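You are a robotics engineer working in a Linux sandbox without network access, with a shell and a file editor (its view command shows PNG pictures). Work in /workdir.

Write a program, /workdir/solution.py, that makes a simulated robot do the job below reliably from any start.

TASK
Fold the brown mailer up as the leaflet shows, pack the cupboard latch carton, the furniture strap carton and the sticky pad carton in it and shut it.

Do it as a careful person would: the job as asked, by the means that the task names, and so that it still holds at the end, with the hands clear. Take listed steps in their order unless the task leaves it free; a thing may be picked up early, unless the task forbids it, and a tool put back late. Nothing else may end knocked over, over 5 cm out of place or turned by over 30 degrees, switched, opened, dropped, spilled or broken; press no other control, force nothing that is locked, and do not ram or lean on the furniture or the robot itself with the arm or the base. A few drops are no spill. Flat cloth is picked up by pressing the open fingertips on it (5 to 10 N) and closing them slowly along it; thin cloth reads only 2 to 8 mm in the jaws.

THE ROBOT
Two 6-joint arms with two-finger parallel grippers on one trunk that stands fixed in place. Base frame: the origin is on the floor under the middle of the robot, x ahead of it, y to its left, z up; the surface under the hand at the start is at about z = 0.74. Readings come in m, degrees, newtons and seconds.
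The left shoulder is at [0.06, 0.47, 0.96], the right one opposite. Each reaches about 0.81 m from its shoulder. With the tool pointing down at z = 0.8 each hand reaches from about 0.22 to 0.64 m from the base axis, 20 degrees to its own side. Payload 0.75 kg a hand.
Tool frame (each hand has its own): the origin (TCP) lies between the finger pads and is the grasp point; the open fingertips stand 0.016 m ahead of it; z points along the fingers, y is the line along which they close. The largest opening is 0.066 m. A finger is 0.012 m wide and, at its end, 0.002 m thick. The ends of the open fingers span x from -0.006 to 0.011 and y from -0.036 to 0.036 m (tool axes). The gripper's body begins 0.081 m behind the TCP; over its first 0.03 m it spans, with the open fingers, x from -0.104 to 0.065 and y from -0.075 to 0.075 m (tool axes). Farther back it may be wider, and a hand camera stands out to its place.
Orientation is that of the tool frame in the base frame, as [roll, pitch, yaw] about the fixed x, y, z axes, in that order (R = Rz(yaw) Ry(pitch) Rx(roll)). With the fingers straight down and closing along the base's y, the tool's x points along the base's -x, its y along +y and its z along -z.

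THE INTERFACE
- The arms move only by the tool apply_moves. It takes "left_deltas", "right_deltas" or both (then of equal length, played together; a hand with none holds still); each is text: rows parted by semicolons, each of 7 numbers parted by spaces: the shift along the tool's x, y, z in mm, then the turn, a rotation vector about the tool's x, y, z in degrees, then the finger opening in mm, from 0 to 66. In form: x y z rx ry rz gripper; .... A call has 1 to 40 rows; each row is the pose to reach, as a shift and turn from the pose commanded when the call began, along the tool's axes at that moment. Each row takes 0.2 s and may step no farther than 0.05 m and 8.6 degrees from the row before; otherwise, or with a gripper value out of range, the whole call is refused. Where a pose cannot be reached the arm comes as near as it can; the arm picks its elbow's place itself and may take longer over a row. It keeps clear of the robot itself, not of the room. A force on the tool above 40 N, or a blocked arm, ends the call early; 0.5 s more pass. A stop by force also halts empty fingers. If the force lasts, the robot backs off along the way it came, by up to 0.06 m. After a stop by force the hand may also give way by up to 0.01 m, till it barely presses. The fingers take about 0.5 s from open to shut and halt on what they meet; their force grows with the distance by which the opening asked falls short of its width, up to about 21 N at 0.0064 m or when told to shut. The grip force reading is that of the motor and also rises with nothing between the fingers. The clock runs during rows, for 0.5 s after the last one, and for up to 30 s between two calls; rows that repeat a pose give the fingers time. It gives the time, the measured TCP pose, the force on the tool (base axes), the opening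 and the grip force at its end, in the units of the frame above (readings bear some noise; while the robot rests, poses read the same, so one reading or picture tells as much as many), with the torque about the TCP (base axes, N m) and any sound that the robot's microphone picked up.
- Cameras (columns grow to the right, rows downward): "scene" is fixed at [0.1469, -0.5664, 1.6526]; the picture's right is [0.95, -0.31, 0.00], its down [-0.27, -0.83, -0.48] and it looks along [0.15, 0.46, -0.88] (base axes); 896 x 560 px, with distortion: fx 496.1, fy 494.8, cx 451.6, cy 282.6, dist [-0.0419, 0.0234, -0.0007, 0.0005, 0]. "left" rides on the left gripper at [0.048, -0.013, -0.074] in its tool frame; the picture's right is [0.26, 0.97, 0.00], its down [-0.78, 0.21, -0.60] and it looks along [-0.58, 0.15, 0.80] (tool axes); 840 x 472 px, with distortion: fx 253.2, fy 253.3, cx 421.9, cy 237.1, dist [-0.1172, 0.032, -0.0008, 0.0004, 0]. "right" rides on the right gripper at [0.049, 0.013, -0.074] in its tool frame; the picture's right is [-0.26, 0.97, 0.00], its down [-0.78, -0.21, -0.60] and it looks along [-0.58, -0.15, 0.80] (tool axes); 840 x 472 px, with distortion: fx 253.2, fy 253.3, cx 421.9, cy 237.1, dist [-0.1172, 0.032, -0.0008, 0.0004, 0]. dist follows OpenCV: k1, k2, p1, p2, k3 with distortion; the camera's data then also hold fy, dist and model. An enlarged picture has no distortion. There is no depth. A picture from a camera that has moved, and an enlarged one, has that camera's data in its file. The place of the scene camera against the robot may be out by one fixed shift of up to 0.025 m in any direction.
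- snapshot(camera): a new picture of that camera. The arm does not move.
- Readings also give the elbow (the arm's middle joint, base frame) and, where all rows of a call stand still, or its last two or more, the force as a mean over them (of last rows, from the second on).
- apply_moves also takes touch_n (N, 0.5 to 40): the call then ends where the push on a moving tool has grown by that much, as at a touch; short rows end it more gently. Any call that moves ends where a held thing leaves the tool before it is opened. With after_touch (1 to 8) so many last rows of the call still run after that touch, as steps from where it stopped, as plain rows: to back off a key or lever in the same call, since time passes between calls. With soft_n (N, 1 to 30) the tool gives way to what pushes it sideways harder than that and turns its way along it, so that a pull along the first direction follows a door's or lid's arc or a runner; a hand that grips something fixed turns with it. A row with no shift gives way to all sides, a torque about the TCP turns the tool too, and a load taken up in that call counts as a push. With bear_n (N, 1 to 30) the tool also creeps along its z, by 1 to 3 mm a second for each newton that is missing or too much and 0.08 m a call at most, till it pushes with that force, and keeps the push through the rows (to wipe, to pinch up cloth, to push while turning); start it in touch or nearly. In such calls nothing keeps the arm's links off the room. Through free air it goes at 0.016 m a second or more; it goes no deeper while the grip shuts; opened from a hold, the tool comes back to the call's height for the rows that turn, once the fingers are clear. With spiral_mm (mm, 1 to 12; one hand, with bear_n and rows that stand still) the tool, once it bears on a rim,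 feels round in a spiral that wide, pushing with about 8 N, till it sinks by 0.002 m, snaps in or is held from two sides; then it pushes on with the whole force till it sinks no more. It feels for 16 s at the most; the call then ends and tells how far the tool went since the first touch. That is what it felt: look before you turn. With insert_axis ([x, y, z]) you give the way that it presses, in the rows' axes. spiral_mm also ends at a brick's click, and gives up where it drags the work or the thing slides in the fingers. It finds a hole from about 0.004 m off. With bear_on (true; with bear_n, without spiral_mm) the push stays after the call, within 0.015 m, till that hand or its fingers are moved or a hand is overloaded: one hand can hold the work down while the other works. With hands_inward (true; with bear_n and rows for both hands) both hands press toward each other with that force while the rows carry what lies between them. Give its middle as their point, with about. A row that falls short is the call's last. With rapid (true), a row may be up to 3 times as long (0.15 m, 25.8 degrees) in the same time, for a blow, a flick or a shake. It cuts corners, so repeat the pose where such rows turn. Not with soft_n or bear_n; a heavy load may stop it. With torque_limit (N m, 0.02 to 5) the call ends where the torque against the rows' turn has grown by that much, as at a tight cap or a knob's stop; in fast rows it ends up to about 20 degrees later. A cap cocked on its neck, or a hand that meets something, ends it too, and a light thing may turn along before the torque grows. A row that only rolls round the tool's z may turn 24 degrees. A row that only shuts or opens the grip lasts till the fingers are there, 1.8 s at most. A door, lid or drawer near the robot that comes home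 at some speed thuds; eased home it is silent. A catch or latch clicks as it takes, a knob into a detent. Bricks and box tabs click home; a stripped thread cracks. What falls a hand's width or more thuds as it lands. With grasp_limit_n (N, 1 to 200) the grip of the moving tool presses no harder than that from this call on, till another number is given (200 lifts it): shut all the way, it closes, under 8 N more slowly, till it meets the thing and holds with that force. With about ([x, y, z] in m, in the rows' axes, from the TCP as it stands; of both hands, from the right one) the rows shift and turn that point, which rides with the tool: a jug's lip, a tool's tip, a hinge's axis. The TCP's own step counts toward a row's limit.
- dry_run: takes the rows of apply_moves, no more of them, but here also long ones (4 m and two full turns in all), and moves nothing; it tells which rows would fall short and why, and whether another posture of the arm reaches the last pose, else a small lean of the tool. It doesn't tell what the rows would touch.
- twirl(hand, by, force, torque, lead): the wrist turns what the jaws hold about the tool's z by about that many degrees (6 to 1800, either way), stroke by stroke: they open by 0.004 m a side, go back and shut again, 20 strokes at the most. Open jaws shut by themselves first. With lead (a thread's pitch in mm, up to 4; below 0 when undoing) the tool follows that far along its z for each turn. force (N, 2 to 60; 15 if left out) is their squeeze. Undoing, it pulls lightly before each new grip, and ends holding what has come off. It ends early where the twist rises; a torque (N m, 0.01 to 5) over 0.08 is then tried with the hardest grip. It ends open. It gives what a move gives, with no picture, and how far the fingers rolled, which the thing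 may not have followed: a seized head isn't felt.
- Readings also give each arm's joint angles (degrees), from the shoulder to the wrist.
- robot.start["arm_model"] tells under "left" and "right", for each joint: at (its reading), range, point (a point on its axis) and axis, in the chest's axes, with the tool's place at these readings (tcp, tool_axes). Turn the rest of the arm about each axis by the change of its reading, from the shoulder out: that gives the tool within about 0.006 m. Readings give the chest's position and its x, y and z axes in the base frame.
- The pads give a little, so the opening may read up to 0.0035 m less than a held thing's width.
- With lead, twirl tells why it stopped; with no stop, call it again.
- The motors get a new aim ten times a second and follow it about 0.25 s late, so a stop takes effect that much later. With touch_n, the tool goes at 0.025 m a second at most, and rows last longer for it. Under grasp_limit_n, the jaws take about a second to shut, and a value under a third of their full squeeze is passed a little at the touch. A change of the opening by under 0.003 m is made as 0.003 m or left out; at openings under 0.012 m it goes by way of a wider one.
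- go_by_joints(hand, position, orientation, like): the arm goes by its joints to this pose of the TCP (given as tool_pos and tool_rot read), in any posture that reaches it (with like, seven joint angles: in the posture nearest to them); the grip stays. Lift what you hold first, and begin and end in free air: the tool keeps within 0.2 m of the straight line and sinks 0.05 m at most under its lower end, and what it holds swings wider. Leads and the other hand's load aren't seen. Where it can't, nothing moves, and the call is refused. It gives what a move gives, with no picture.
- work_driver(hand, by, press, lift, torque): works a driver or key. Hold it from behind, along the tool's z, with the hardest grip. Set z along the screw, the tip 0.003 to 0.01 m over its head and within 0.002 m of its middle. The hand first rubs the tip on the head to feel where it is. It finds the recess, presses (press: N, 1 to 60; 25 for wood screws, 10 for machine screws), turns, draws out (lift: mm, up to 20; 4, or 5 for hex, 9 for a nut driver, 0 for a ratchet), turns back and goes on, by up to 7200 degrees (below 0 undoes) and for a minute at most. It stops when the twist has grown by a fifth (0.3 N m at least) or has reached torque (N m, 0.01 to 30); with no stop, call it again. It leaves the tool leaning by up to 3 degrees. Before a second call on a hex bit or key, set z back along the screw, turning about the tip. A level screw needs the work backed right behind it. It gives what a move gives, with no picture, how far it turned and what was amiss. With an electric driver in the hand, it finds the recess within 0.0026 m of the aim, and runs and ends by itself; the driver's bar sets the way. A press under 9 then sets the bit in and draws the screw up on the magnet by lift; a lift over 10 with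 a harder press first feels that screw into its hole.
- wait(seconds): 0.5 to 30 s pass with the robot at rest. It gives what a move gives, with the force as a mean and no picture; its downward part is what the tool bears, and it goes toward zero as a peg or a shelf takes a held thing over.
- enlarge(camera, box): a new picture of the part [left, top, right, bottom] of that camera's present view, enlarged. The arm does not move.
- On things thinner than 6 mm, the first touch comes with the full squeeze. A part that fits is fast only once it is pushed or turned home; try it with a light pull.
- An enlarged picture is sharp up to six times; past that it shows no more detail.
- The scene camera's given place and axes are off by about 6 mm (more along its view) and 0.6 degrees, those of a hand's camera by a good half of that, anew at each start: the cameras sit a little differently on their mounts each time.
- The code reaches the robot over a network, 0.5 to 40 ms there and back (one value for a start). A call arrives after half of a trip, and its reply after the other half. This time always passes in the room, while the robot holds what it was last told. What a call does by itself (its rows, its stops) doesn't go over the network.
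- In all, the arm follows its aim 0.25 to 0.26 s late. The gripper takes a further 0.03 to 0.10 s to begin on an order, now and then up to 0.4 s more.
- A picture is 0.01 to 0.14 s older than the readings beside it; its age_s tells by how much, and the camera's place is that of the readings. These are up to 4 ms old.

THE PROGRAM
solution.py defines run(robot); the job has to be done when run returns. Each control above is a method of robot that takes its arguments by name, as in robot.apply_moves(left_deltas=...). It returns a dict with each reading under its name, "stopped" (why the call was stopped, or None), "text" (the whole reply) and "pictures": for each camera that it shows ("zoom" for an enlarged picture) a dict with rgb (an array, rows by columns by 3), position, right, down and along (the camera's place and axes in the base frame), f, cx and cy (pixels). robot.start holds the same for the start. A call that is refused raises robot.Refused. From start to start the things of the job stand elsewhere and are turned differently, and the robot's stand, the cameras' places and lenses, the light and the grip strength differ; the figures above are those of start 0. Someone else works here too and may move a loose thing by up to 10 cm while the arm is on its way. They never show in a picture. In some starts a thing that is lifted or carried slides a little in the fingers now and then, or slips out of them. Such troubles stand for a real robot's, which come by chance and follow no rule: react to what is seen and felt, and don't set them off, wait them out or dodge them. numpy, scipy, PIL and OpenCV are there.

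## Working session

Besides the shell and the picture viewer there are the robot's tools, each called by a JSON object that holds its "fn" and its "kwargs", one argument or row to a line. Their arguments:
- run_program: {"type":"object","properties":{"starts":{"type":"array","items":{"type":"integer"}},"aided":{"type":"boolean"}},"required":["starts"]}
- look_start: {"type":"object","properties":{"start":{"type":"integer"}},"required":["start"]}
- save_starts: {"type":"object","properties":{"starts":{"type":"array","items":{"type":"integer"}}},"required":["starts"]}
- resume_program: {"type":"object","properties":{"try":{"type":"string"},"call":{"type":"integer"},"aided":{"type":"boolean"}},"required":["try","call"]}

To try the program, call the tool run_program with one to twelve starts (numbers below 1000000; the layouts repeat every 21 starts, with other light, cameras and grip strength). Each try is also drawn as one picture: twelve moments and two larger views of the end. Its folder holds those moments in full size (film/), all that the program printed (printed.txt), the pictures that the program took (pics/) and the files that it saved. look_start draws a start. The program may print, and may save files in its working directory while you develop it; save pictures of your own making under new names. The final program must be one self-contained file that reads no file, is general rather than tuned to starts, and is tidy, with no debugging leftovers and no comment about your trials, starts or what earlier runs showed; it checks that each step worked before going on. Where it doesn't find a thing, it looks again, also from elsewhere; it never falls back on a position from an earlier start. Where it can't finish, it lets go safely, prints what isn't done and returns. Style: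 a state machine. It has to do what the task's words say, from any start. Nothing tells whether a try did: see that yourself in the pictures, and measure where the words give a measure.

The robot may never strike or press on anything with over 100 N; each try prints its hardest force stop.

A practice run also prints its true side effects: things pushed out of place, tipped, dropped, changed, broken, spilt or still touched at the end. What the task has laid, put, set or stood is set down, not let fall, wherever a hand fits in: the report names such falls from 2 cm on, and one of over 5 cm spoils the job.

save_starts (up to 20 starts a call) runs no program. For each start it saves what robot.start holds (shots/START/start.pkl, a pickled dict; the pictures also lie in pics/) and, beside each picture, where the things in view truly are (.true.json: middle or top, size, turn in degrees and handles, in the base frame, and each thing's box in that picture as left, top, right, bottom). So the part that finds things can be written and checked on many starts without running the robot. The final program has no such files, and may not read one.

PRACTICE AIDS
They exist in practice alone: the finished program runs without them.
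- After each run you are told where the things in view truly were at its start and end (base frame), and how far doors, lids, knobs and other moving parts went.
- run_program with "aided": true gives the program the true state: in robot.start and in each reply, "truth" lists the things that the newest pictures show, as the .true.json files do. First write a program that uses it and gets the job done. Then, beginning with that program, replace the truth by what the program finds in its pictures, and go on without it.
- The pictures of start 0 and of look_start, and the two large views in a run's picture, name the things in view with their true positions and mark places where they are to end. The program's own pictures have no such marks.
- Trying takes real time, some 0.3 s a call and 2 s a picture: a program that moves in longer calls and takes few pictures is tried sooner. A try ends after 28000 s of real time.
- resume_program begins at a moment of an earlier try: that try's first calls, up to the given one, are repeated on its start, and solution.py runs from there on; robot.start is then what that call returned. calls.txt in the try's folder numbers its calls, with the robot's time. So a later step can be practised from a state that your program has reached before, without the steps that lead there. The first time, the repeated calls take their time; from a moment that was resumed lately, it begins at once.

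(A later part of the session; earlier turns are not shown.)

```bash
cd /workdir/dev; wc -l *.py; cat core.py
```

```text
    81 base0.py
    70 box.py
    12 cal0.py
    28 cal1.py
    11 camlib.py
    60 chk.py
    19 col.py
   332 core.py
    11 d1.py
   142 devtools.py
    20 e1.py
    17 e10.py
    14 e11.py
     6 e12.py
     9 e13.py
    29 e2.py
    26 e3.py
    35 e4.py
    34 e5.py
    30 e6.py
     8 e7.py
    15 e8.py
     4 e9.py
    52 fake.py
    10 fing0.py
    39 fing1.py
    20 fitk.py
    15 fr.py
     7 k.py
    22 kin.py
    13 mont.py
    20 plot.py
    73 pnp0.py
   209 prim.py
     7 sv.py
    14 t1.py
    16 topv.py
   198 track.py
    18 tt.py
   176 vision0.py
  1922 total
import re

import numpy as np
import cv2
from scipy.ndimage import map_coordinates
from scipy.optimize import least_squares
from scipy.spatial.transform import Rotation

# Lengths are in millimetres and angles in degrees throughout.

# ---------------------------------------------------------------- geometry

X, Y, Z = np.eye(3)
TABLE = 740.0


def vec(*a):
    return np.array(a, float)


def unit(v):
    v = np.asarray(v, float)
    return v / np.linalg.norm(v, axis=-1, keepdims=True)


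def cos(a):
    return np.cos(np.radians(a))


def sin(a):
    return np.sin(np.radians(a))


def atan2(y, x):
    return np.degrees(np.arctan2(y, x))


def wrap(a, period=360.0):
    return (a + period / 2) % period - period / 2


def turn(v):
    """Rotation matrix of a rotation vector."""
    return cv2.Rodrigues(np.radians(np.asarray(v, float)))[0]


def turn_vector(R):
    return np.degrees(Rotation.from_matrix(R).as_rotvec())


def rot_x(a):
    c, s = cos(a), sin(a)
    return np.array([[1, 0, 0], [0, c, -s], [0, s, c]])


def rot_y(a):
    c, s = cos(a), sin(a)
    return np.array([[c, 0, s], [0, 1, 0], [-s, 0, c]])


def rot_z(a):
    c, s = cos(a), sin(a)
    return np.array([[c, -s, 0], [s, c, 0], [0, 0, 1]])


class Pose:
    """A rigid placement; a * b is b given in the frame a."""

    def __init__(self, p=(0, 0, 0), R=None):
        self.p = np.array(p, float)
        self.R = np.eye(3) if R is None else R

    def __mul__(self, other):
        return Pose(self.p + self.R @ other.p, self.R @ other.R)

    def __call__(self, points):
        return np.asarray(points, float) @ self.R.T + self.p

    def inverse(self):
        return Pose(-self.R.T @ self.p, self.R.T)

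    def shifted(self, d):
        return Pose(self.p + d, self.R)

    def nudged(self, x):
        """Shifted by x[:3] and turned about its own origin by x[3:]."""
        return Pose(self.p + x[:3], turn(x[3:]) @ self.R)

    def minus(self, other):
        return np.r_[self.p - other.p, turn_vector(self.R @ other.R.T)]


def on_table(x, y, yaw):
    return Pose((x, y, TABLE), rot_z(yaw))


def grip_axes(yaw, lean_x=0.0, lean_y=0.0):
    """Tool axes pointing down with the camera side toward `yaw`; the body leans toward +x and +y by the angles given."""
    return turn((-lean_y, lean_x, 0)) @ rot_z(yaw) @ np.diag([1.0, -1.0, -1.0])


class Trouble(Exception):
    """A step cannot go on as planned."""


# ---------------------------------------------------------------- arms

SIDE = {"left": 1, "right": -1}
UPPER_ARM, FOREARM, HAND = vec(59.55, 0, 300), 300.0, 199.8
FLANGE = np.array([[0, 0, 1.0], [0, 1, 0], [-1, 0, 0]])
TIP = Pose((2.6, 0, 16))
JOINT_LOW = vec(-170, -100, 14, -168, -100, -170)
JOINT_HIGH = vec(170, 71, 175, 168, 122, 170)
FRICTION = vec(0.16, 0.76, 0.42, 0.14, 0.2, 0.14)
SAG = vec(0, -0.85, 0, 0, 0, 0)
STIFFNESS = vec(1.3, 4.4, 4.4, 0.45, 1.8, 0.3) * 1000
CALIBRATION_SPREAD = np.r_[1, 1, 1.5, 3, 3, 4, [1.0] * 3, [0.4] * 3, [3.0] * 3, [0.5] * 3]
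WORK_MIDDLE = vec(330, 0, TABLE)


def forward(side, q):
    """Pose of the TCP, and a point on each joint's axis with its direction."""
    shoulder = vec(60, 470 * side, 960)
    waist = rot_z(-side * q[0])
    upper = waist @ rot_y(q[1])
    lower = upper @ rot_y(q[2] - 90)
    elbow = shoulder + upper @ UPPER_ARM
    wrist = elbow + lower[:, 0] * FOREARM
    rolled = lower @ rot_x(-side * q[3])
    hand = rolled @ rot_y(q[4]) @ rot_x(-side * q[5])
    points = np.array([shoulder, shoulder, elbow, wrist, wrist, wrist])
    axes = np.array([-side * Z, waist[:, 1], waist[:, 1], -side * lower[:, 0], rolled[:, 1], -side * hand[:, 0]])
    return Pose(wrist + hand[:, 0] * HAND, hand @ FLANGE), points, axes


def backward(side, pose, near):
    """Joint angles nearest to `near` that give the TCP's pose, or None."""
    w = pose.p - pose.R[:, 2] * HAND - vec(60, 470 * side, 960)
    reach, span, upper = np.hypot(w[0], w[1]), np.linalg.norm(w), np.linalg.norm(UPPER_ARM)
    if span >= upper + FOREARM:
        return None
    waist = atan2(w[1], w[0])
    rise = atan2(w[2], reach) + np.degrees(np.arccos((upper ** 2 + span ** 2 - FOREARM ** 2) / (2 * upper * span)))
    shoulder = atan2(UPPER_ARM[2], UPPER_ARM[0]) - rise
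    pitch = atan2(upper * sin(rise) - w[2], reach - upper * cos(rise))
    M = (rot_z(waist) @ rot_y(pitch)).T @ pose.R @ FLANGE.T
    bend = np.degrees(np.arccos(np.clip(M[0, 0], -1, 1)))
    roll, spin = -side * atan2(M[1, 0], -M[2, 0]), -side * atan2(M[0, 1], M[0, 2])
    arm = [-side * waist, shoulder, pitch + 90 - shoulder]
    options = [vec(*arm, near[3] + wrap(roll + flip - near[3]), sign * bend, near[5] + wrap(spin + flip - near[5]))
               for flip, sign in ((0, 1), (180, -1))]
    return min(options, key=lambda q: np.abs(q - near).sum())


class Arm:
    """One arm: its readings, its calibration and the aim last sent to it. Poses are those of the fingertips' middle."""

    def __init__(self, name, reply):
        self.name, self.side = name, SIDE[name]
        self.calibration, self.bias = np.zeros(18), np.zeros(6)
        self.eye = Pose((48.6, -12.9 * self.side, -74.1), unit(np.array(
            [[0.2559 * self.side, 0.9667, 0], [-0.7758, 0.2053 * self.side, -0.5966], [-0.5768, 0.1527 * self.side, 0.8025]])).T)
        self.read(reply)
        self.opening = self.width
        self.rest_at(self.joints)

    def read(self, reply):
        angles = np.delete(np.array(reply[self.name + "_joint angles"], float), 2)
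        tcp = Pose(np.array(reply[self.name + "_tool_pos"]) * 1000,
                   Rotation.from_euler("xyz", reply[self.name + "_tool_rot"], degrees=True).as_matrix())
        pose, points, axes = forward(self.side, angles)
        J = np.vstack([np.radians(np.cross(axes, pose.p - points)).T / 0.06, axes.T / 0.04])
        error = tcp.minus(pose) / np.repeat([0.06, 0.04], 3)
        self.joints = angles + np.linalg.solve(J.T @ J + np.eye(6) / 0.04 ** 2, J.T @ error)
        self.width = reply[self.name + "_gripper_width"] * 1000
        self.force = np.array(reply[self.name + "_wrist_force"], float)

    def rest_at(self, q):
        self.aim, self.wanted, self.drag = q.copy(), q.copy(), np.zeros(6)

    def frames(self, calibration=None):
        c = self.calibration if calibration is None else calibration
        stand = Pose(WORK_MIDDLE + c[12:15], turn(c[15:18])) * Pose(-WORK_MIDDLE)
        return stand, c[:6], Pose(c[6:9], turn(c[9:12])) * TIP

    def pose_at(self, q, calibration=None):
        stand, offsets, tool = self.frames(calibration)
        return stand * forward(self.side, q + offsets)[0] * tool

    def joints_for(self, pose, near):
        stand, offsets, tool = self.frames()
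        q = backward(self.side, stand.inverse() * pose * tool.inverse(), near + offsets)
        return None if q is None else q - offsets

    @property
    def pose(self):
        return self.pose_at(self.joints)

    @property
    def goal(self):
        return self.pose_at(self.wanted)

    def camera_pose(self):
        return self.pose * TIP.inverse() * self.eye

    def yielding(self, q, push):
        """How far the joints' aim has to lie beyond q for the fingertips to push with the given force."""
        pose, points, axes = forward(self.side, q)
        return np.cross(axes, (pose * TIP).p - points) @ push / STIFFNESS


class Way:
    """A waypoint; what is left out stays as it was. `push` is a force to exert there, `dwell` a number of rows to stay,
    and `roomy` lets the hand roll the long way round where its last joint needs that."""

    def __init__(self, pose=None, opening=None, push=None, step=None, dwell=0, roomy=False):
        self.pose, self.opening, self.push, self.step, self.dwell, self.roomy = pose, opening, push, step, dwell, roomy


class Motion:
    """Turns waypoints into rows, leading each joint's aim by its friction."""

    def __init__(self, robot):
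        self.robot = robot
        self.arms = {name: Arm(name, robot.start) for name in SIDE}
        self.push = {name: np.zeros(3) for name in SIDE}
        self.reply = robot.start

    def take(self, reply):
        self.reply = reply
        for arm in self.arms.values():
            arm.read(reply)

    @staticmethod
    def line(arm, pose, target, q, pace, least, roomy):
        """Joint angles along the straight way from one pose to another."""
        d, roll = target.minus(pose), 0
        if roomy:
            tilt = np.cross(pose.R[:, 2], target.R[:, 2])
            d[3:] = tilt / (np.linalg.norm(tilt) + 1e-9) * atan2(np.linalg.norm(tilt), pose.R[:, 2] @ target.R[:, 2])
            tilted = Motion.line(arm, pose, pose.nudged(d), q, pace, 0, None)[-1]
            roll = wrap(arm.joints_for(target, tilted)[5]) - tilted[5]
        count = max(int(np.ceil(max(np.linalg.norm(d[:3]) / pace, np.hypot(np.linalg.norm(d[3:]), roll) / min(7, pace)) - 1e-3)), least, 1)
        joints, checked = [q], 5 if roomy is None else 6
        for t in np.arange(1, count + 1) / count:
            q = arm.joints_for(pose.nudged(d * t) * Pose(R=rot_z(-arm.side * roll * t)), q)
            if q is None or ((q < JOINT_LOW) | (q > JOINT_HIGH))[:checked].any() or np.abs(q - joints[-1]).max() > 40:
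                raise Trouble(f"the {arm.name} arm cannot reach {np.round(target.p)} {np.round(joints[-1])} {q}")
            joints.append(q)
        return joints[1:]

    def plan(self, arm, ways, step):
        """Rows (joints, opening, push) along the waypoints; raises Trouble where the arm cannot follow."""
        pose, q, opening, push, rows = arm.goal, arm.wanted, arm.opening, self.push[arm.name], []
        for way in ways:
            way = Way(way) if isinstance(way, Pose) else way
            target = way.pose or pose
            end_push = push if way.push is None else np.asarray(way.push, float)
            end_opening = opening if way.opening is None else way.opening
            line = self.line(arm, pose, target, q, way.step or step, int(np.ceil(np.linalg.norm(end_push - push) / 3)), way.roomy)
            rows += [(q, opening + (end_opening - opening) * t, push + (end_push - push) * t)
                     for q, t in zip(line, np.linspace(0, 1, len(line) + 1)[1:])]
            q = line[-1]
            rows += [rows[-1]] * way.dwell
            pose, opening, push = target, end_opening, end_push
        return rows

    def send(self, aims, **options):
        """aims: for each arm a list of (joint aim, opening)."""
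        first, length = 0, max(map(len, aims.values()))
        while first < length:
            text = {}
            for arm, rows in aims.items():
                origin = forward(arm.side, arm.aim)[0].inverse()
                steps = [(origin * forward(arm.side, q)[0], opening) for q, opening in rows[first:first + 40]]
                text[arm.name + "_deltas"] = "; ".join(
                    " ".join(f"{x:.3f}" for x in (*s.p, *turn_vector(s.R), np.clip(opening, 0, 66))) for s, opening in steps)
            self.take(self.robot.apply_moves(**text, **options))
            stop = self.reply["stopped"]
            if stop and "left the tool" in stop:
                first += int(re.search(r"row (\d+)", stop + " row 40")[1]) - 1
                aims = {arm: aims.get(arm) or [(arm.aim, arm.opening)] * length for arm in self.arms.values()}
                for arm in aims:
                    arm.aim = arm.joints
                continue
            if stop or "short" in self.reply["text"]:
                for arm in self.arms.values():
                    arm.rest_at(arm.joints)
                    self.push[arm.name] = np.zeros(3)
                raise Trouble(f"a move ended early: {stop or self.reply['text']}")
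            for arm, rows in aims.items():
                arm.aim, arm.opening = rows[first:first + 40][-1]
            first += 40

    def move(self, paths, step=25.0, free=True, **options):
        """Plays the waypoints of one arm or of both together; `free` tells that they end without a load."""
        plans = {arm: self.plan(arm, ways, step) for arm, ways in paths.items()}
        length = max(map(len, plans.values()))
        aims = {}
        for arm, rows in plans.items():
            aims[arm] = []
            for q, opening, push in rows + [rows[-1]] * (length - len(rows)):
                arm.drag = np.clip(arm.drag + (q - arm.wanted) / 0.08, -1, 1)
                arm.wanted, self.push[arm.name] = q, push
                aims[arm].append((q + SAG + arm.bias + FRICTION * arm.drag + arm.yielding(q, push), opening))
        self.send(aims, **options)
        for arm in plans:
            if free and not self.push[arm.name].any():
                arm.bias = arm.bias + 0.6 * np.clip(arm.wanted - arm.joints, -1, 1) * np.abs(arm.drag)

    def settle(self, arm, within=0.7, tries=4):
        """Brings a free arm to its goal by correcting the aim of each joint that is off."""
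        for _ in range(tries):
            if np.linalg.norm(arm.pose.p - arm.goal.p) < within:
                return
            error = arm.wanted - arm.joints
            off = np.abs(error) > vec(0.04, 0.04, 0.05, 0.12, 0.08, 0.3)
            arm.drag = np.where(off, np.sign(error), arm.drag)
            self.send({arm: [(np.where(off, arm.wanted + SAG + arm.bias + 0.9 * FRICTION * arm.drag, arm.aim), arm.opening)]})
            arm.bias = arm.bias + 0.8 * off * np.clip(arm.wanted - arm.joints, -1, 1)

    def swing(self, arm, pose, near=None):
        """Goes to a pose in free air by the joints, which also makes the arm's aim known exactly."""
        q = arm.joints_for(pose, arm.wanted if near is None else near)
        if q is None:
            raise Trouble(f"the {arm.name} arm cannot reach {np.round(pose.p)}")
        tcp = forward(arm.side, q)[0]
        self.take(self.robot.go_by_joints(
            hand=arm.name, position=(tcp.p / 1000).tolist(),
            orientation=Rotation.from_matrix(tcp.R).as_euler("xyz", degrees=True).tolist(), like=np.insert(q, 2, 0).tolist()))
        arm.rest_at(arm.joints)
        self.push[arm.name] = np.zeros(3)
```

```bash
cd /workdir/dev; cat box.py prim.py e13.py devtools.py
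```

```text
# ---------------------------------------------------------------- the mailer

# Each flap: the panel that it hangs on, a point of its crease and the way it points in the flat blank.
CREASES = {"front wall": ("base", (-56.5, 0), (-1, 0)), "back wall": ("base", (56.6, 0), (1, 0)),
           "lid": ("back wall", (125.8, 0), (1, 0)), "tuck flap": ("lid", (235.3, 0), (1, 0))}
for _side, _s in SIDE.items():
    CREASES.update({f"{_side} front ear": ("front wall", (0, 90 * _s), (0, _s)),
                    f"{_side} back ear": ("back wall", (0, 90 * _s), (0, _s)),
                    f"{_side} outer wall": ("base", (0, 93.4 * _s), (0, _s)),
                    f"{_side} wall top": (f"{_side} outer wall", (0, 162.3 * _s), (0, _s)),
                    f"{_side} inner wall": (f"{_side} wall top", (0, 169.1 * _s), (0, _s)),
                    f"{_side} lid wing": ("lid", (0, 82 * _s), (0, _s))})


class Mailer:
    """The base's pose and the creases' angles. Points of any panel are given by their place in the flat blank."""

    def __init__(self, pose, angles=None):
        self.pose, self.angles = pose, dict.fromkeys(CREASES, 0.0) | (angles or {})

    def bent(self, angles):
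        return Mailer(self.pose, self.angles | angles)

    @property
    def yaw(self):
        return atan2(self.pose.R[1, 0], self.pose.R[0, 0])

    def hinge(self, name):
        """A point on a crease, and the axis about which its flap rises."""
        parent, at, out = CREASES[name]
        pose = self.panel(parent)
        return pose(vec(*at, CARD / 2)), pose.R @ (out[1], -out[0], 0)

    def panel(self, name):
        if name == "base":
            return self.pose
        parent, at, out = CREASES[name]
        pivot = vec(*at, CARD / 2)
        return self.panel(parent) * Pose(pivot, turn(vec(out[1], -out[0], 0) * self.angles[name])) * Pose(-pivot)


def tool_axes(body, camera):
    """Tool axes with the gripper's body in the direction `body` from the tips, and its camera as nearly toward `camera` as can be."""
    z = -unit(body)
    y = unit(np.cross(z, camera))
    return np.array([np.cross(y, z), y, z]).T


def finger_at(point, R, opening, toward):
    """Pose of the hand that has the inner edge of the fingertip on the side `toward` at a point."""
    return Pose(point - R[:, 1] * np.sign(R[:, 1] @ toward) * opening / 2, R)


def _panels():
    halves = {"front ear": [(-59.6, 90), (-123.1, 90), (-121.7, 116), (-107.9, 141.5), (-63, 141.5), (-59.6, 138)],
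              "back ear": [(59.6, 90), (59.6, 138), (63, 141.5), (107.9, 141.5), (121.7, 116), (123.1, 90)],
              "outer wall": [(-57.9, 93.4), (-57.9, 162.3), (57.9, 162.3), (57.9, 93.4)],
              "wall top": [(-57.9, 162.3), (-53.6, 169.1), (53.6, 169.1), (57.9, 162.3)],
              "inner wall": [(-53.6, 169.1), (-51, 234.8), (51, 234.8), (53.6, 169.1)],
              "lid wing": [(128.5, 82), (129, 90), (132.5, 100), (146, 119), (160, 131.5), (174, 141), (207.3, 141), (228, 82)]}
    panels = {f"{side} {name}": (np.array(corners, float) * (1, s))[::s] for name, corners in halves.items() for side, s in SIDE.items()}
    for name, half in {"base": [(-56.5, 93.4), (56.6, 93.4)], "front wall": [(-125.4, 90), (-56.5, 90)], "back wall": [(56.6, 90), (125.8, 90)],
                       "lid": [(125.8, 82), (235.3, 82)], "tuck flap": [(235.3, 77), (278, 77), (288, 74), (295, 67), (297.5, 57)]}.items():
        panels[name] = np.vstack([half, (np.array(half) * (1, -1))[::-1]])
    return panels


PANELS = _panels()


def press(m, A, B, point, body, camera, force=12, opening=0, rise=40):
    P = lambda z: B * Pose(vec(*point, z), tool_axes(body, camera))
    m.move({A: [Way(P(rise), opening), P(10)]}, step=30)
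    m.move({A: [Way(P(CARD), step=4), Way(push=(0, 0, -force))]}, free=False)


def let_up(m, arms, rise=30):
    m.move({A: [Way(A.pose, push=(0, 0, 0)), A.pose.shifted((0, 0, rise))] for A in arms}, step=15, free=False)


def slide(m, box, target, force=12):
    L, R = m.arms['left'], m.arms['right']
    P = lambda B, A, z: Pose(B((0, 190 * A.side, z)), tool_axes(Z, (0, A.side, 0)))
    m.move({A: [Way(P(box.pose, A, 60), 0), P(box.pose, A, 10)] for A in (L, R)}, step=35)
    m.move({A: [Way(P(box.pose, A, CARD), step=4), Way(push=(0, 0, -force))] for A in (L, R)}, free=False)
    start = {A: box.pose.inverse()(A.pose.p) * (1, 1, 0) + (0, 0, CARD) for A in (L, R)}
    d = target.minus(box.pose)
    pull = {A: unit(target(start[A]) - box.pose(start[A])) * .6 * force - force * Z for A in (L, R)}
    m.move({A: [Way(push=pull[A])] + [Way(Pose(box.pose.nudged(d * t)(start[A]), A.goal.R)) for t in (.33, .66, 1)] for A in (L, R)}, step=12, free=False)
    for A in (L, R): rep(m, A, 'slid')
    box.pose = target
    let_up(m, (L, R), 50)


def true_box(m, box):
    T = m.robot.truth; t = T['brown mailer']
    box.pose = on_table(t['centre'][0] * 1000 - 3.7, t['centre'][1] * 1000 + 3.3, t['yaw'] + 90.8)
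    for k in CREASES:
        if k in T and k in m.robot.fresh: box.angles[k] = T[k]['now']
    return box.pose


def lift_edge(m, A, box, name, point, top, cam, force=7, w=50):
    """Friction-lifts the flap by its free edge at the flat point."""
    B = box.pose; out = vec(*CREASES[name][2], 0)
    def way(a, gap, z, push, step):
        F = box.bent({name: a}).panel(name)
        R = B.R @ tool_axes(Z + out * np.tan(np.radians(8 + a / 3)), cam)
        return Way(finger_at(F(vec(*point, z) + gap * out), R, w, B.R @ out), w, push=push, step=step)
    o = B.R @ out
    tip = lambda: B.inverse()(A.pose(np.sign(A.pose.R[:, 1] @ o) * vec(0, A.width / 2, 0)))
    m.move({A: [way(0, 6, 30, (0, 0, 0), 30), way(0, 6, 10, None, 20)]}); m.settle(A)
    m.move({A: [way(0, 6, 0, None, 3), Way(push=(0, 0, -5))]}, free=False)
    print('down at', tip() - (*point, 0))
    m.move({A: [way(0, 0, 0, -force * o - 4 * Z, 2), Way(push=-force * o - 2 * Z, dwell=1)]}, free=False)
    print('edge at', tip() - (*point, 0))
    for a in np.linspace(0, top, 1 + top // 9)[1:]:
        m.move({A: [way(a, 0, 1, -force * (o * cos(a) + Z * sin(a)), 5)]}, free=False)
        if globals().get('FILM'): print('a', a, tip() - B.inverse()(box.bent({name: a}).panel(name)(vec(*point, 1))), A.force); film(m, B(vec(*point, 20)), 200, 'lift')
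    print('lifted to', tip() - B.inverse()(box.bent({name: top}).panel(name)(vec(*point, 1))))


SWING = {"back": dict(su=1, cam=-1, ear=(50, 42, 25, 0, -25, -48, -62), beta=(15, 15, 15, 15, 15, 15, 15), hold=-22),
         "front": dict(su=-1, cam=-1, ear=(50, 42, 25, 0, -25, -45, -55), beta=(0, 10, 24, 29, 29, 29, 29), hold=-12)}


def fold_wall(m, box, end, C):
    L, R = m.arms['left'], m.arms['right']; S = SWING[end]; su = S['su']; wall, ear = end + ' wall', f'left {end} ear'
    press(m, R, box.pose, (S['hold'], -15), (0, -.15, 1), (0, -1, 0), 22, rise=100)
    m.move({L: [Way(box.pose * Pose((101 * su, 125, 45), tool_axes((0, .15, 1), (-1, 0, 0))), 50)]}); observe(m, box, [L, R], 6)
    lift_edge(m, L, box, ear, (101 * su, 141.5), 50, (-1, 0, 0), force=6)
    r = [47]
    def fork(a, w=0, out=9, push=None, z=1.4, beta=None):
        e, b = (np.interp(a, (0, 30, 60, 90, 110, 130, 150), S[k]) for k in ('ear', 'beta')); b = b if beta is None else beta
        E = box.bent({wall: a, ear: e}).panel(ear)
        return Way(E * Pose((su * (56.5 + r[0]), 90 + out, z), tool_axes((su * sin(b), cos(b), 0), (S['cam'], 0, 0))), w, push=push)
    def force(a, radial=0):
        W = box.bent({wall: a}).panel(wall).R
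        return W[:, 2] * 4 * (.45 * a + 6) / r[0] - su * radial * W[:, 0]
    m.move({L: [fork(0, 30, 45, (0, 0, 0), 15, 0), fork(0, 14, 25, z=6), fork(0, 14, 9, z=6)]}, step=10, free=False); rep(m, L, 'in', box.pose)
    m.move({L: [fork(0), Way(dwell=2)]}, free=False); rep(m, L, 'pinch', box.pose)
    m.move({L: [fork(x, push=force(x)) for x in np.linspace(0, 90, 10)[1:]]}, step=10, free=False); rep(m, L, 'a90', box.pose)
    box.angles[wall] = 90
    if not globals().get('FAKE'): r[0] = L.pose.p[2] - TABLE - 1.4 - 9 * sin(S['beta'][3]) * 0
    m.move({L: [fork(92, push=force(92, 6))]}, free=False)
    let_up(m, [R], 15); m.move({R: [R.goal.shifted((0, 0, 70)), R.goal.shifted((0, -160, 70))]})
    press(m, R, box.pose, (0, -185), Z, (0, -1, 0), 18, rise=60); rep(m, L, 'alone', box.pose)
    m.move({L: [fork(x, push=force(x, 4)) for x in np.linspace(92, 135, 6)[1:]]}, step=10, free=False); rep(m, L, 'a135', box.pose)
    m.move({L: [fork(141, push=force(141, 2) - 3 * Z)]}, step=10, free=False)
    B = box.pose; RR = B.R @ tool_axes((su * .2, -.1, 1), (0, -1, 0))
    def on(a, up=0, f=0, **k):
        W = box.bent({wall: a}).panel(wall); return Way(Pose(W((su * (56.5 + 60), -30, -up)), RR), 0, push=f * unit(W.R[:, 2] - Z), **k)
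    let_up(m, [R], 90); observe(m, box, [R], 12)
    m.move({R: [Way(on(140).pose.shifted((0, 0, 45))), on(140, 6), on(142, step=4), on(145, f=12, step=5)]}, free=False); rep(m, R, 'on', B)
    box.angles[wall] = 145
    m.move({L: [Way(L.pose, push=(0, 0, 0)), Way(opening=30, dwell=2), Way(L.pose * Pose((0, 0, -70)))]}, step=15, free=False); film(m, C, 400, 'on')
    checkpoint(m, 'on' + end, box=box)
    for f in (20, 27, 32, 32):
        a = 180 - np.degrees(np.arcsin((R.pose.p[2] - TABLE - 2.8) / 60))
        m.move({R: [on(a + 1, f=f, dwell=2)]}, free=False); rep(m, R, 'f%d a%.0f' % (f, a), B); film(m, C, 400, 'f')
    m.move({R: [on(155), on(140), Way(on(140).pose.shifted((0, -110, 10))), Way(on(140).pose.shifted((0, -160, 60)))]}, step=15, free=False); film(m, C, 400, 'free')
    m.robot.wait(seconds=20); film(m, C, 400, 'free')


def hold_base(m, A, box, u=-17, v=40, force=20, cam=1, lean=.22):
    s = A.side
    R = tool_axes((0, lean * s, 1), (0, s * cam, 0))
    m.move({A: [Way(box.pose * Pose((u - 30, 220 * s, 130), R), 0, roomy=True), box.pose * Pose((u - 10, v * s, 110), R)]}, step=35)
    press(m, A, box.pose, (u, v * s), (0, lean * s, 1), (0, s * cam, 0), force, rise=70)


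def fold_ear(m, A, box, end, C):
    s, su = A.side, SWING[end]['su']; W = box.panel(end + ' wall')
    def at(y, z, w, late=0, back=0, **k):
        beta, h = (33 - 10 * late, 18 + 20 * late) if end == 'back' else (43, 18)
        R = W.R @ tool_axes((su * sin(beta), s * cos(beta), 0), (-1, 0, 0))
        return Way(finger_at(W((su * (56.5 + h), s * (90 + y), z)) - back * R[:, 2], R, w, W.R[:, 2]), w, **k)
    z0 = min(-12, 52 * sin(box.angles[f'{A.name} {end} ear']) - 16)
    m.move({A: [Way(Pose(box.pose((0, 230 * s, 110)), at(0, 0, 0).pose.R), 0, roomy=True, step=35), at(38, z0, 0, back=70), at(38, z0, 0)]}, step=25)
    m.move({A: [at(39, 8, 0), at(32, 24, 0), at(18, 35, 44), at(0, 37, 46)]}, step=10, free=False)
    rep(m, A, 'e90', box.pose); film(m, C, 500, 'e90')
    m.move({A: [at(-16, 30, 35, .4), at(-25, 18, 22, 1)]}, step=10, free=False)
    rep(m, A, 'swept', box.pose); film(m, C, 500, 'swept')
    m.move({A: [at(-25, 1.4, 0, 1), Way(dwell=2)]}, step=8, free=False); rep(m, A, 'pinch', box.pose); film(m, C, 500, 'pinch')
    m.move({A: [at(-20, 30, 36, 1), Way(dwell=1), at(0, 37, 46, 1), at(0, 37, 46, 1, back=90)]}, step=15, free=False)


def raise_inner(m, A, box):
    s, B, n = A.side, box.pose, A.name
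    m.move({A: [Way(B * Pose((-3, 215 * s, 60), tool_axes((0, .14 * s, 1), -X)), 40, roomy=True, dwell=2)]}); observe(m, box, [A], 6)
    B = box.pose; o = B.R @ (0, s, 0)
    def way(a, r, lean, inward=0, down=0, z=0, **k):
        P = box.bent({n + ' outer wall': a}).panel(n + ' outer wall')((-3, s * (93.4 + r), z))
        return Way(finger_at(P, B.R @ rot_x(-s * lean) @ tool_axes(Z, -X), 40, o), 40, push=-inward * o - down * Z, **k)
    def go(tag, *ways, step=10):
        m.move({A: ways}, step=step, free=False); print(tag, B.inverse()(A.pose(np.sign(A.pose.R[:, 1] @ o) * vec(0, A.width / 2, 0))), A.force); film(m, B(vec(0, 180 * s, 20)), 250, tag)
    m.move({A: [way(0, 147, 8, z=30), way(0, 147, 8, z=10)]}); m.settle(A)
    go('down', way(0, 147, 8, step=3), way(0, 147, 8, 0, 5))
    go('edge', way(0, 141.4, 8, 6, 4, step=2), way(0, 141.4, 8, 6, 2, dwell=1))
    go('up', way(4, 141, 12, 6, z=1), way(8, 140, 20, 5, z=1), way(13, 137, 28, 3), step=4)
    go('arc', *[way(a, 130, 30, 1, z=-4) for a in (20, 32, 44, 56)], step=10)
    m.move({A: [way(45, 135, 30, z=-10), way(35, 175, 30, z=-10), B * Pose((-3, 250 * s, 95), tool_axes((0, .7 * s, 1), -X))]}, step=15, free=False)
    box.angles[n + ' outer wall'] = 22
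    observe(m, box, [A], 0, seek={n + ' outer wall': 24}, loose={n + ' wall top': 2, n + ' inner wall': 6})


def roll_side(m, A, H, box, C):
    s, B = A.side, box.pose; n = A.name; o = B.R @ (0, s, 0)
    def axes(lean, front=0):
        return B.R @ rot_x(-s * lean) @ tool_axes((-front, 0, 1), -X)
    def pusher(h1, d, w=0):
        W = box.bent({n + ' outer wall': h1, n + ' wall top': 10, n + ' inner wall': 25}).panel(n + ' inner wall')
        return Way(finger_at(W((-3, s * (169.1 + d), 0)), axes(48), w, -o), w)
    def fork(v, z, w, lean, inward=0, down=0, **k):
        return Way(finger_at(B((-3, s * v, z)), axes(lean, .4 * min(1, 1.2 - lean / 40)), w, o), w, push=-inward * o - down * Z, **k)
    def go(tag, *ways, step=10, **k):
        m.move({A: ways}, step=step, free=False, **k); print(tag, B.inverse()(A.pose([(0, k * A.width / 2, 0) for k in (1, -1)]))[:, 1:].ravel().round(1), A.force, 'w%.1f' % A.width); film(m, C, 400, tag)
    edge = B.inverse()(box.panel(n + ' inner wall')((0, s * 234.8, 0))); v, z = s * edge[1], edge[2]
    go('under', fork(v + 28, z + 25, 0, 48), fork(v + 12, z - 19, 0, 48), fork(v - 8, z - 19, 0, 48), fork(190, 55, 0, 48), fork(160, 62, 0, 48), step=12)
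    go('h90', *[pusher(h, 14 - h / 15, 24) for h in (55, 67, 79, 90)])
    go('in', fork(94.8, 64, 24, 48, 7, dwell=1), step=4)
    go('top', fork(94.8, 56, 24, 48, 6, 8), fork(94.8, 45, 24, 48, 4, 14, dwell=1), step=3)
    go('down', fork(95.5, 45, 36, 25), fork(97, 32, 42, 5), fork(97, 21, 42, 5), step=6)
    checkpoint(m, 'down', box=box)
    go('shut', fork(95.5, 21, 28, 5), fork(94.5, 21, 14, 5), fork(90, 21, 0, 5, dwell=3), step=3)
    go('tilt', fork(90, 21, 0, -5, dwell=1), step=3)
    go('drag', fork(90, 21, 0, 0), fork(90, 14, 0, 0, 0, 14, dwell=1), step=3, grasp_limit_n=9)
    go('open', Way(A.pose, push=(0, 0, 0)), fork(99, 15, 22, 0, dwell=2), fork(104, 15, 36, 0), fork(104, 90, 36, 0), grasp_limit_n=200)
    m.move({A: [fork(100, 100, 0, 0), fork(90, 100, 0, 48), fork(79, 82, 0, 48)]}, step=20)
    go('click', fork(79, 71, 0, 48, 0, 3), fork(79, 68, 0, 48, 0, 18, dwell=1), step=3)
    go('off', Way(A.pose, push=(0, 0, 0)), fork(85, 100, 0, 48), fork(150, 120, 0, 48))


def hold_ears(m, H, box, cam=1, force=20):
    s, B = H.side, box.pose; R = B.R @ tool_axes((0, .3 * s, 1), (0, s * cam, 0))
    def on(t, up=0, **k):
        b = box.bent({w: box.angles[w] * (1 - t) + 90 * t for w in ('front wall', 'back wall')})
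        P = np.array([b.panel(f'{H.name} {e} ear')((su * (56.5 + 57), s * 131, 1.4)) for e, su in (('front', -1), ('back', 1))])
        return Way(Pose(P.mean(0) + (0, 0, up), R), min(66, np.linalg.norm(P[0] - P[1]) - 1.7), **k)
    m.move({H: [on(0, 60, roomy=True)]}); observe(m, box, [H], 4, loose={k: 4 for k in ('front wall', 'back wall', H.name + ' front ear', H.name + ' back ear')})
    m.move({H: [on(0, 10, dwell=2)]}); m.settle(H); rep(m, H, 'over', B)
    m.move({H: [on(0, -1, push=(0, 0, -2)), on(.5, push=(0, 0, -4)), on(1, push=(0, 0, -8)), Way(push=(0, 0, -force))]}, step=2, free=False); rep(m, H, 'held', B)
    box.angles.update({'front wall': 90, 'back wall': 90})


def fold_tuck(m, A, box, C, most=140, back=-95):
    s, B = A.side, box.pose
    def fork(a, t, w=0, v=62, force=0, **k):
        b = box.bent({'lid': a, 'tuck flap': t}); T = b.panel('tuck flap')
        P = T * Pose((235.3 + 36, s * v, 1.4), tool_axes((0, s, 0), X))
        return Way(P, w, push=force * unit(b.hinge('lid')[0] - T((235.3 + 36, 0, 1.4))), **k)
    def go(tag, *ways, step=10):
        m.move({A: ways}, step=step, free=False); rep(m, A, tag, B); film(m, C, 500, tag)
    a0 = box.angles['lid']
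    go('in', fork(a0, 0, 40, 180, roomy=True, step=30), fork(a0, 0, 40), step=15)
    go('pinch', fork(a0, 0, dwell=2))
    go('t60', *[fork(-t / 5, t, force=t / 15) for t in (10, 20, 40, 60)])
    go('t90', *[fork(-12, t, force=t / 15) for t in (75, 90)])
    go('most', *[fork(-12, t, force=t / 15) for t in np.linspace(90, most, 5)[1:]])
    go('back', fork(-12, 110, force=4), fork(-12, 85), *[fork(a, 80) for a in np.linspace(-12, back, 7)[1:]], step=12)
    go('rest', *[fork(a, 75) for a in np.linspace(back, -45, 5)[1:]], fork(-45, 75, 40, dwell=2), fork(-45, 75, 40, 180), step=12)
    box.angles.update({'lid': -45, 'tuck flap': 72})


def fold_wing(m, A, box, C):
    s = A.side; W = box.panel('lid')
    def at(y, z, w, back=0, **k):
        R = W.R @ tool_axes((sin(20), s * cos(20), 0), -X)
        return Way(finger_at(W((125.8 + 50, s * (82 + y), z)) - back * R[:, 2], R, w, W.R[:, 2]), w, **k)
    def go(tag, *ways, step=10):
        m.move({A: ways}, step=step, free=False); rep(m, A, tag, box.pose); film(m, C, 500, tag)
    m.move({A: [at(44, -14, 0, 70, roomy=True, step=30), at(44, -14, 0)]}, step=25)
    go('w90', at(45, 9, 0), at(37, 28, 0), at(21, 40, 50), at(0, 43, 54))
    go('swept', at(-18, 35, 42), at(-29, 21, 27))
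    go('pinch', at(-29, 1.4, 0, dwell=2), step=8)
    go('off', at(-23, 35, 42, dwell=1), at(0, 43, 54), at(0, 43, 54, 90), step=15)
    box.angles[A.name + ' lid wing'] = 90
def run(robot):
    m,ex=restore(robot,'/workdir/runs/051_start2/ck_formed.pkl'); L,R=m.arms['left'],m.arms['right']
    box=ex['box']; C=vec(440,20,840)
    observe(m,box,[L],4,loose={'lid':4,'back wall':1})
    fold_tuck(m,L,box,C)
    checkpoint(m,'tuck',box=box)
    observe(m,box,[L,R],0,seek={'lid':25},loose={'tuck flap':10})
    fold_wing(m,L,box,C)
    checkpoint(m,'wing1',box=box)


# ---- development helpers
import pickle, time, os, json
np.set_printoptions(precision=2, suppress=True, linewidth=170)
LOG = []
SEEN = {}


def rep(m, arm, tag='', frame=None):
    p = arm.pose.p if frame is None else frame.inverse()(arm.pose.p)
    print(tag, arm.name[0], 't%.1f' % m.reply['t'], 'tip', np.round(p, 1), 'err', np.round(arm.pose.minus(arm.goal)[:3], 1), 'F', arm.force, 'w%.1f' % arm.width)


class Counted:
    def __init__(s, robot, n=0):
        s.robot, s.n, s.start, s.Refused, s.truth = robot, n, robot.start, robot.Refused, {}
        s.note(robot.start)
    def note(s, r):
        s.fresh = set()
        for t in r.get('truth') or []:
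            s.truth[t['name'].replace('brown mailer ', '')] = t; s.fresh.add(t['name'].replace('brown mailer ', ''))
    def __getattr__(s, name):
        def call(**kw):
            s.n += 1
            r = getattr(s.robot, name)(**kw)
            if r.get('pictures'): s.note(r)
            for l in r.get('text', '').split('\n') if name in ('apply_moves', 'wait') else ():
                if l and not l.startswith(('left', 'right', 'chest', 't:')): print('TEXT', l[:110])
            return r
        return call


def checkpoint(m, name, **extra):
    m.take(m.robot.wait(seconds=0.5))
    pickle.dump(dict(n=m.robot.n, arms={k: {a: (v.__dict__ if isinstance(v, Pose) else v) for a, v in A.__dict__.items()} for k, A in m.arms.items()}, push=m.push,
                     extra={k: (v.__dict__ if isinstance(v, Pose) else dict(box=v.pose.__dict__, angles=v.angles) if isinstance(v, Mailer) else v) for k, v in extra.items()}), open(f'ck_{name}.pkl', 'wb'))
    print('CHECKPOINT', name, 'call', m.robot.n)


def restore(robot, path):
    d = pickle.load(open(path, 'rb'))
    m = Motion(Counted(robot, d['n']))
    un = lambda v: Pose(v['p'], v['R']) if isinstance(v, dict) and set(v) == {'p', 'R'} else Mailer(un(v['box']), v['angles']) if isinstance(v, dict) and 'box' in v else v
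    for k, A in m.arms.items():
        now = A.joints
        A.__dict__.update({a: un(v) for a, v in d['arms'][k].items()})
        if abs(now - A.joints).max() > .2: print('MISMATCH', now - A.joints)
    m.push = d['push']
    return m, {k: un(v) for k, v in d['extra'].items()}


def shot(m, arm, tag=''):
    r = m.robot.snapshot(camera=arm.name)
    v = View(r['pictures'][arm.name], arm.camera_pose())
    logpic(m, r['pictures'][arm.name], v.pose, tag, arm.name)
    return v


def logpic(m, pic, pose, tag, cam):
    LOG.append(dict(tag=tag, cam=cam, pic=pic, pose=(pose.p, pose.R), truth={k: m.robot.truth[k] for k in m.robot.fresh}, hands={k: (A.pose.p, A.pose.R, A.width) for k, A in m.arms.items()}))
    pickle.dump(LOG[-1], open('pic%03d.pkl' % len(LOG), 'wb'))


def angles(m):
    T = m.robot.truth; sh = lambda k: ''.join(w[0] for w in k.split()) if ' ' in k else k
    b = T.get('brown mailer')
    last = SEEN.copy(); SEEN.update({k: round(T[k]['now']) for k in m.robot.fresh if 'now' in T[k]})
    return ' '.join('%s=%d' % (sh(k), SEEN[k]) for k in sorted(m.robot.fresh) if 'now' in T[k] and SEEN[k] != last.get(k, 0)) + (' B %.0f %.0f %.0f %.0f t%.0f' % (b['centre'][0] * 1000 - 3.7, b['centre'][1] * 1000 + 3.3, b['centre'][2] * 1000 - 741, b['yaw'] + 90.8, b['tilt']) if 'brown mailer' in m.robot.fresh else '')


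SCENE = []


def film(m, P, size=420, tag=''):
    if not SCENE: SCENE.append(View(m.robot.snapshot(camera='scene')['pictures']['scene']))
    v = SCENE[0]; c = v.pixels(np.array(P, float)); w = size / np.linalg.norm(P - v.pose.p) * v.focal[0] / 2
    r = m.robot.enlarge(camera='scene', box=[int(x) for x in (c[0] - w, c[1] - w * .625, c[0] + w, c[1] + w * .625)])
    im = np.ascontiguousarray(r['pictures']['zoom']['rgb'][:, :, ::-1])
    logpic(m, r['pictures']['zoom'], v.pose, tag, 'scene')
    cv2.imwrite('f%03d_%s.png' % (len(LOG), tag), im)
    print('  [%d %s]' % (len(LOG), tag), angles(m))


def fpose(point, R, width, which):
    return Pose(np.array(point, float) - R @ (0, which * (width / 2 + 0.85), 0), R)


def peek(m, arm, tag='', half=130):
    v = View(m.robot.start['pictures'][arm.name], arm.eye) if 'pictures' in m.robot.start and arm.name in m.robot.start['pictures'] else None
    c = vec(421.9, 237.1) + 253.2 * (lambda q: q[:2] / q[2])(arm.eye.inverse()(TIP.p))
    r = m.robot.enlarge(camera=arm.name, box=[int(x) for x in (c[0] - half, c[1] - half * .75, c[0] + half, c[1] + half * .45)])
    logpic(m, r['pictures']['zoom'], arm.camera_pose(), tag, arm.name + 'z')
    cv2.imwrite('f%03d_%s.png' % (len(LOG), tag), np.ascontiguousarray(r['pictures']['zoom']['rgb'][:, :, ::-1]))
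    print('  [%d %s]' % (len(LOG), tag), angles(m))


SERVO = []
_send = Motion.send
def send(self, aims, **o):
    try: _send(self, aims, **o)
    finally:
        for a in aims:
            SERVO.append(dict(side=a.side, aim=a.aim.copy(), q=a.joints.copy(), wanted=a.wanted.copy(), F=a.force.copy(), T=np.array(self.reply[a.name + '_ft_torque']), push=self.push[a.name].copy(), t=self.reply['t'], stopped=self.reply['stopped']))
        pickle.dump(SERVO, open('servo.pkl', 'wb'))
Motion.send = send


def truth_box(m, box, offset=None):
    """Angles from the truth; the base's pose from the truth's change since `offset` was noted."""
    for k in CREASES:
        if k in m.robot.fresh: box.angles[k] = m.robot.truth[k]['now']
    return box


def tpose(m):
    t = m.robot.truth['brown mailer']; return on_table(t['centre'][0] * 1000, t['centre'][1] * 1000, t['yaw'] + 90)


def yaw_of(P): return atan2(P.R[1, 0], P.R[0, 0])


ab=lambda n:''.join(x[0] for x in n.split()) if ' ' in n else n


def observe(m, box, arms, reach=0, seek=None, loose=None, tag='obs'):
    sights = [Sight(shot(m, A, tag), box, (A.eye, A.width)) for A in arms]
    b = seek_base(sights, box, reach, reach / 3) if reach else box
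    for k, v in (seek or {}).items(): b = seek_angle(sights, b, k, v)
    b, met, doubt = refine(sights, b, dict.fromkeys(seek or {}, 5) | (loose or {}))
    box.pose, box.angles = b.pose, b.angles
    pickle.dump((b.pose.p, b.pose.R, b.angles), open('fit%03d.pkl' % len(LOG), 'wb'))
    print('  <%d %s>' % (len(LOG), tag), '%s %.1f' % (np.round(b.pose.p[:2], 1), b.yaw), ' '.join('%s=%.0f~%.1f' % (ab(k), b.angles[k], v) for k, v in doubt.items() if k in CREASES), '%d/%d' % tuple(np.sum(list(met.values()), 0)), '|', angles(m))


def guarded(f):
    def run(robot):
        try: f(robot)
        except Exception as e:
            import traceback; tb = traceback.extract_tb(e.__traceback__)
            print('FAILED', type(e).__name__, str(e)[:300], [(t.name, t.lineno) for t in tb][1:], tb[1].line[:100])
    return run
```

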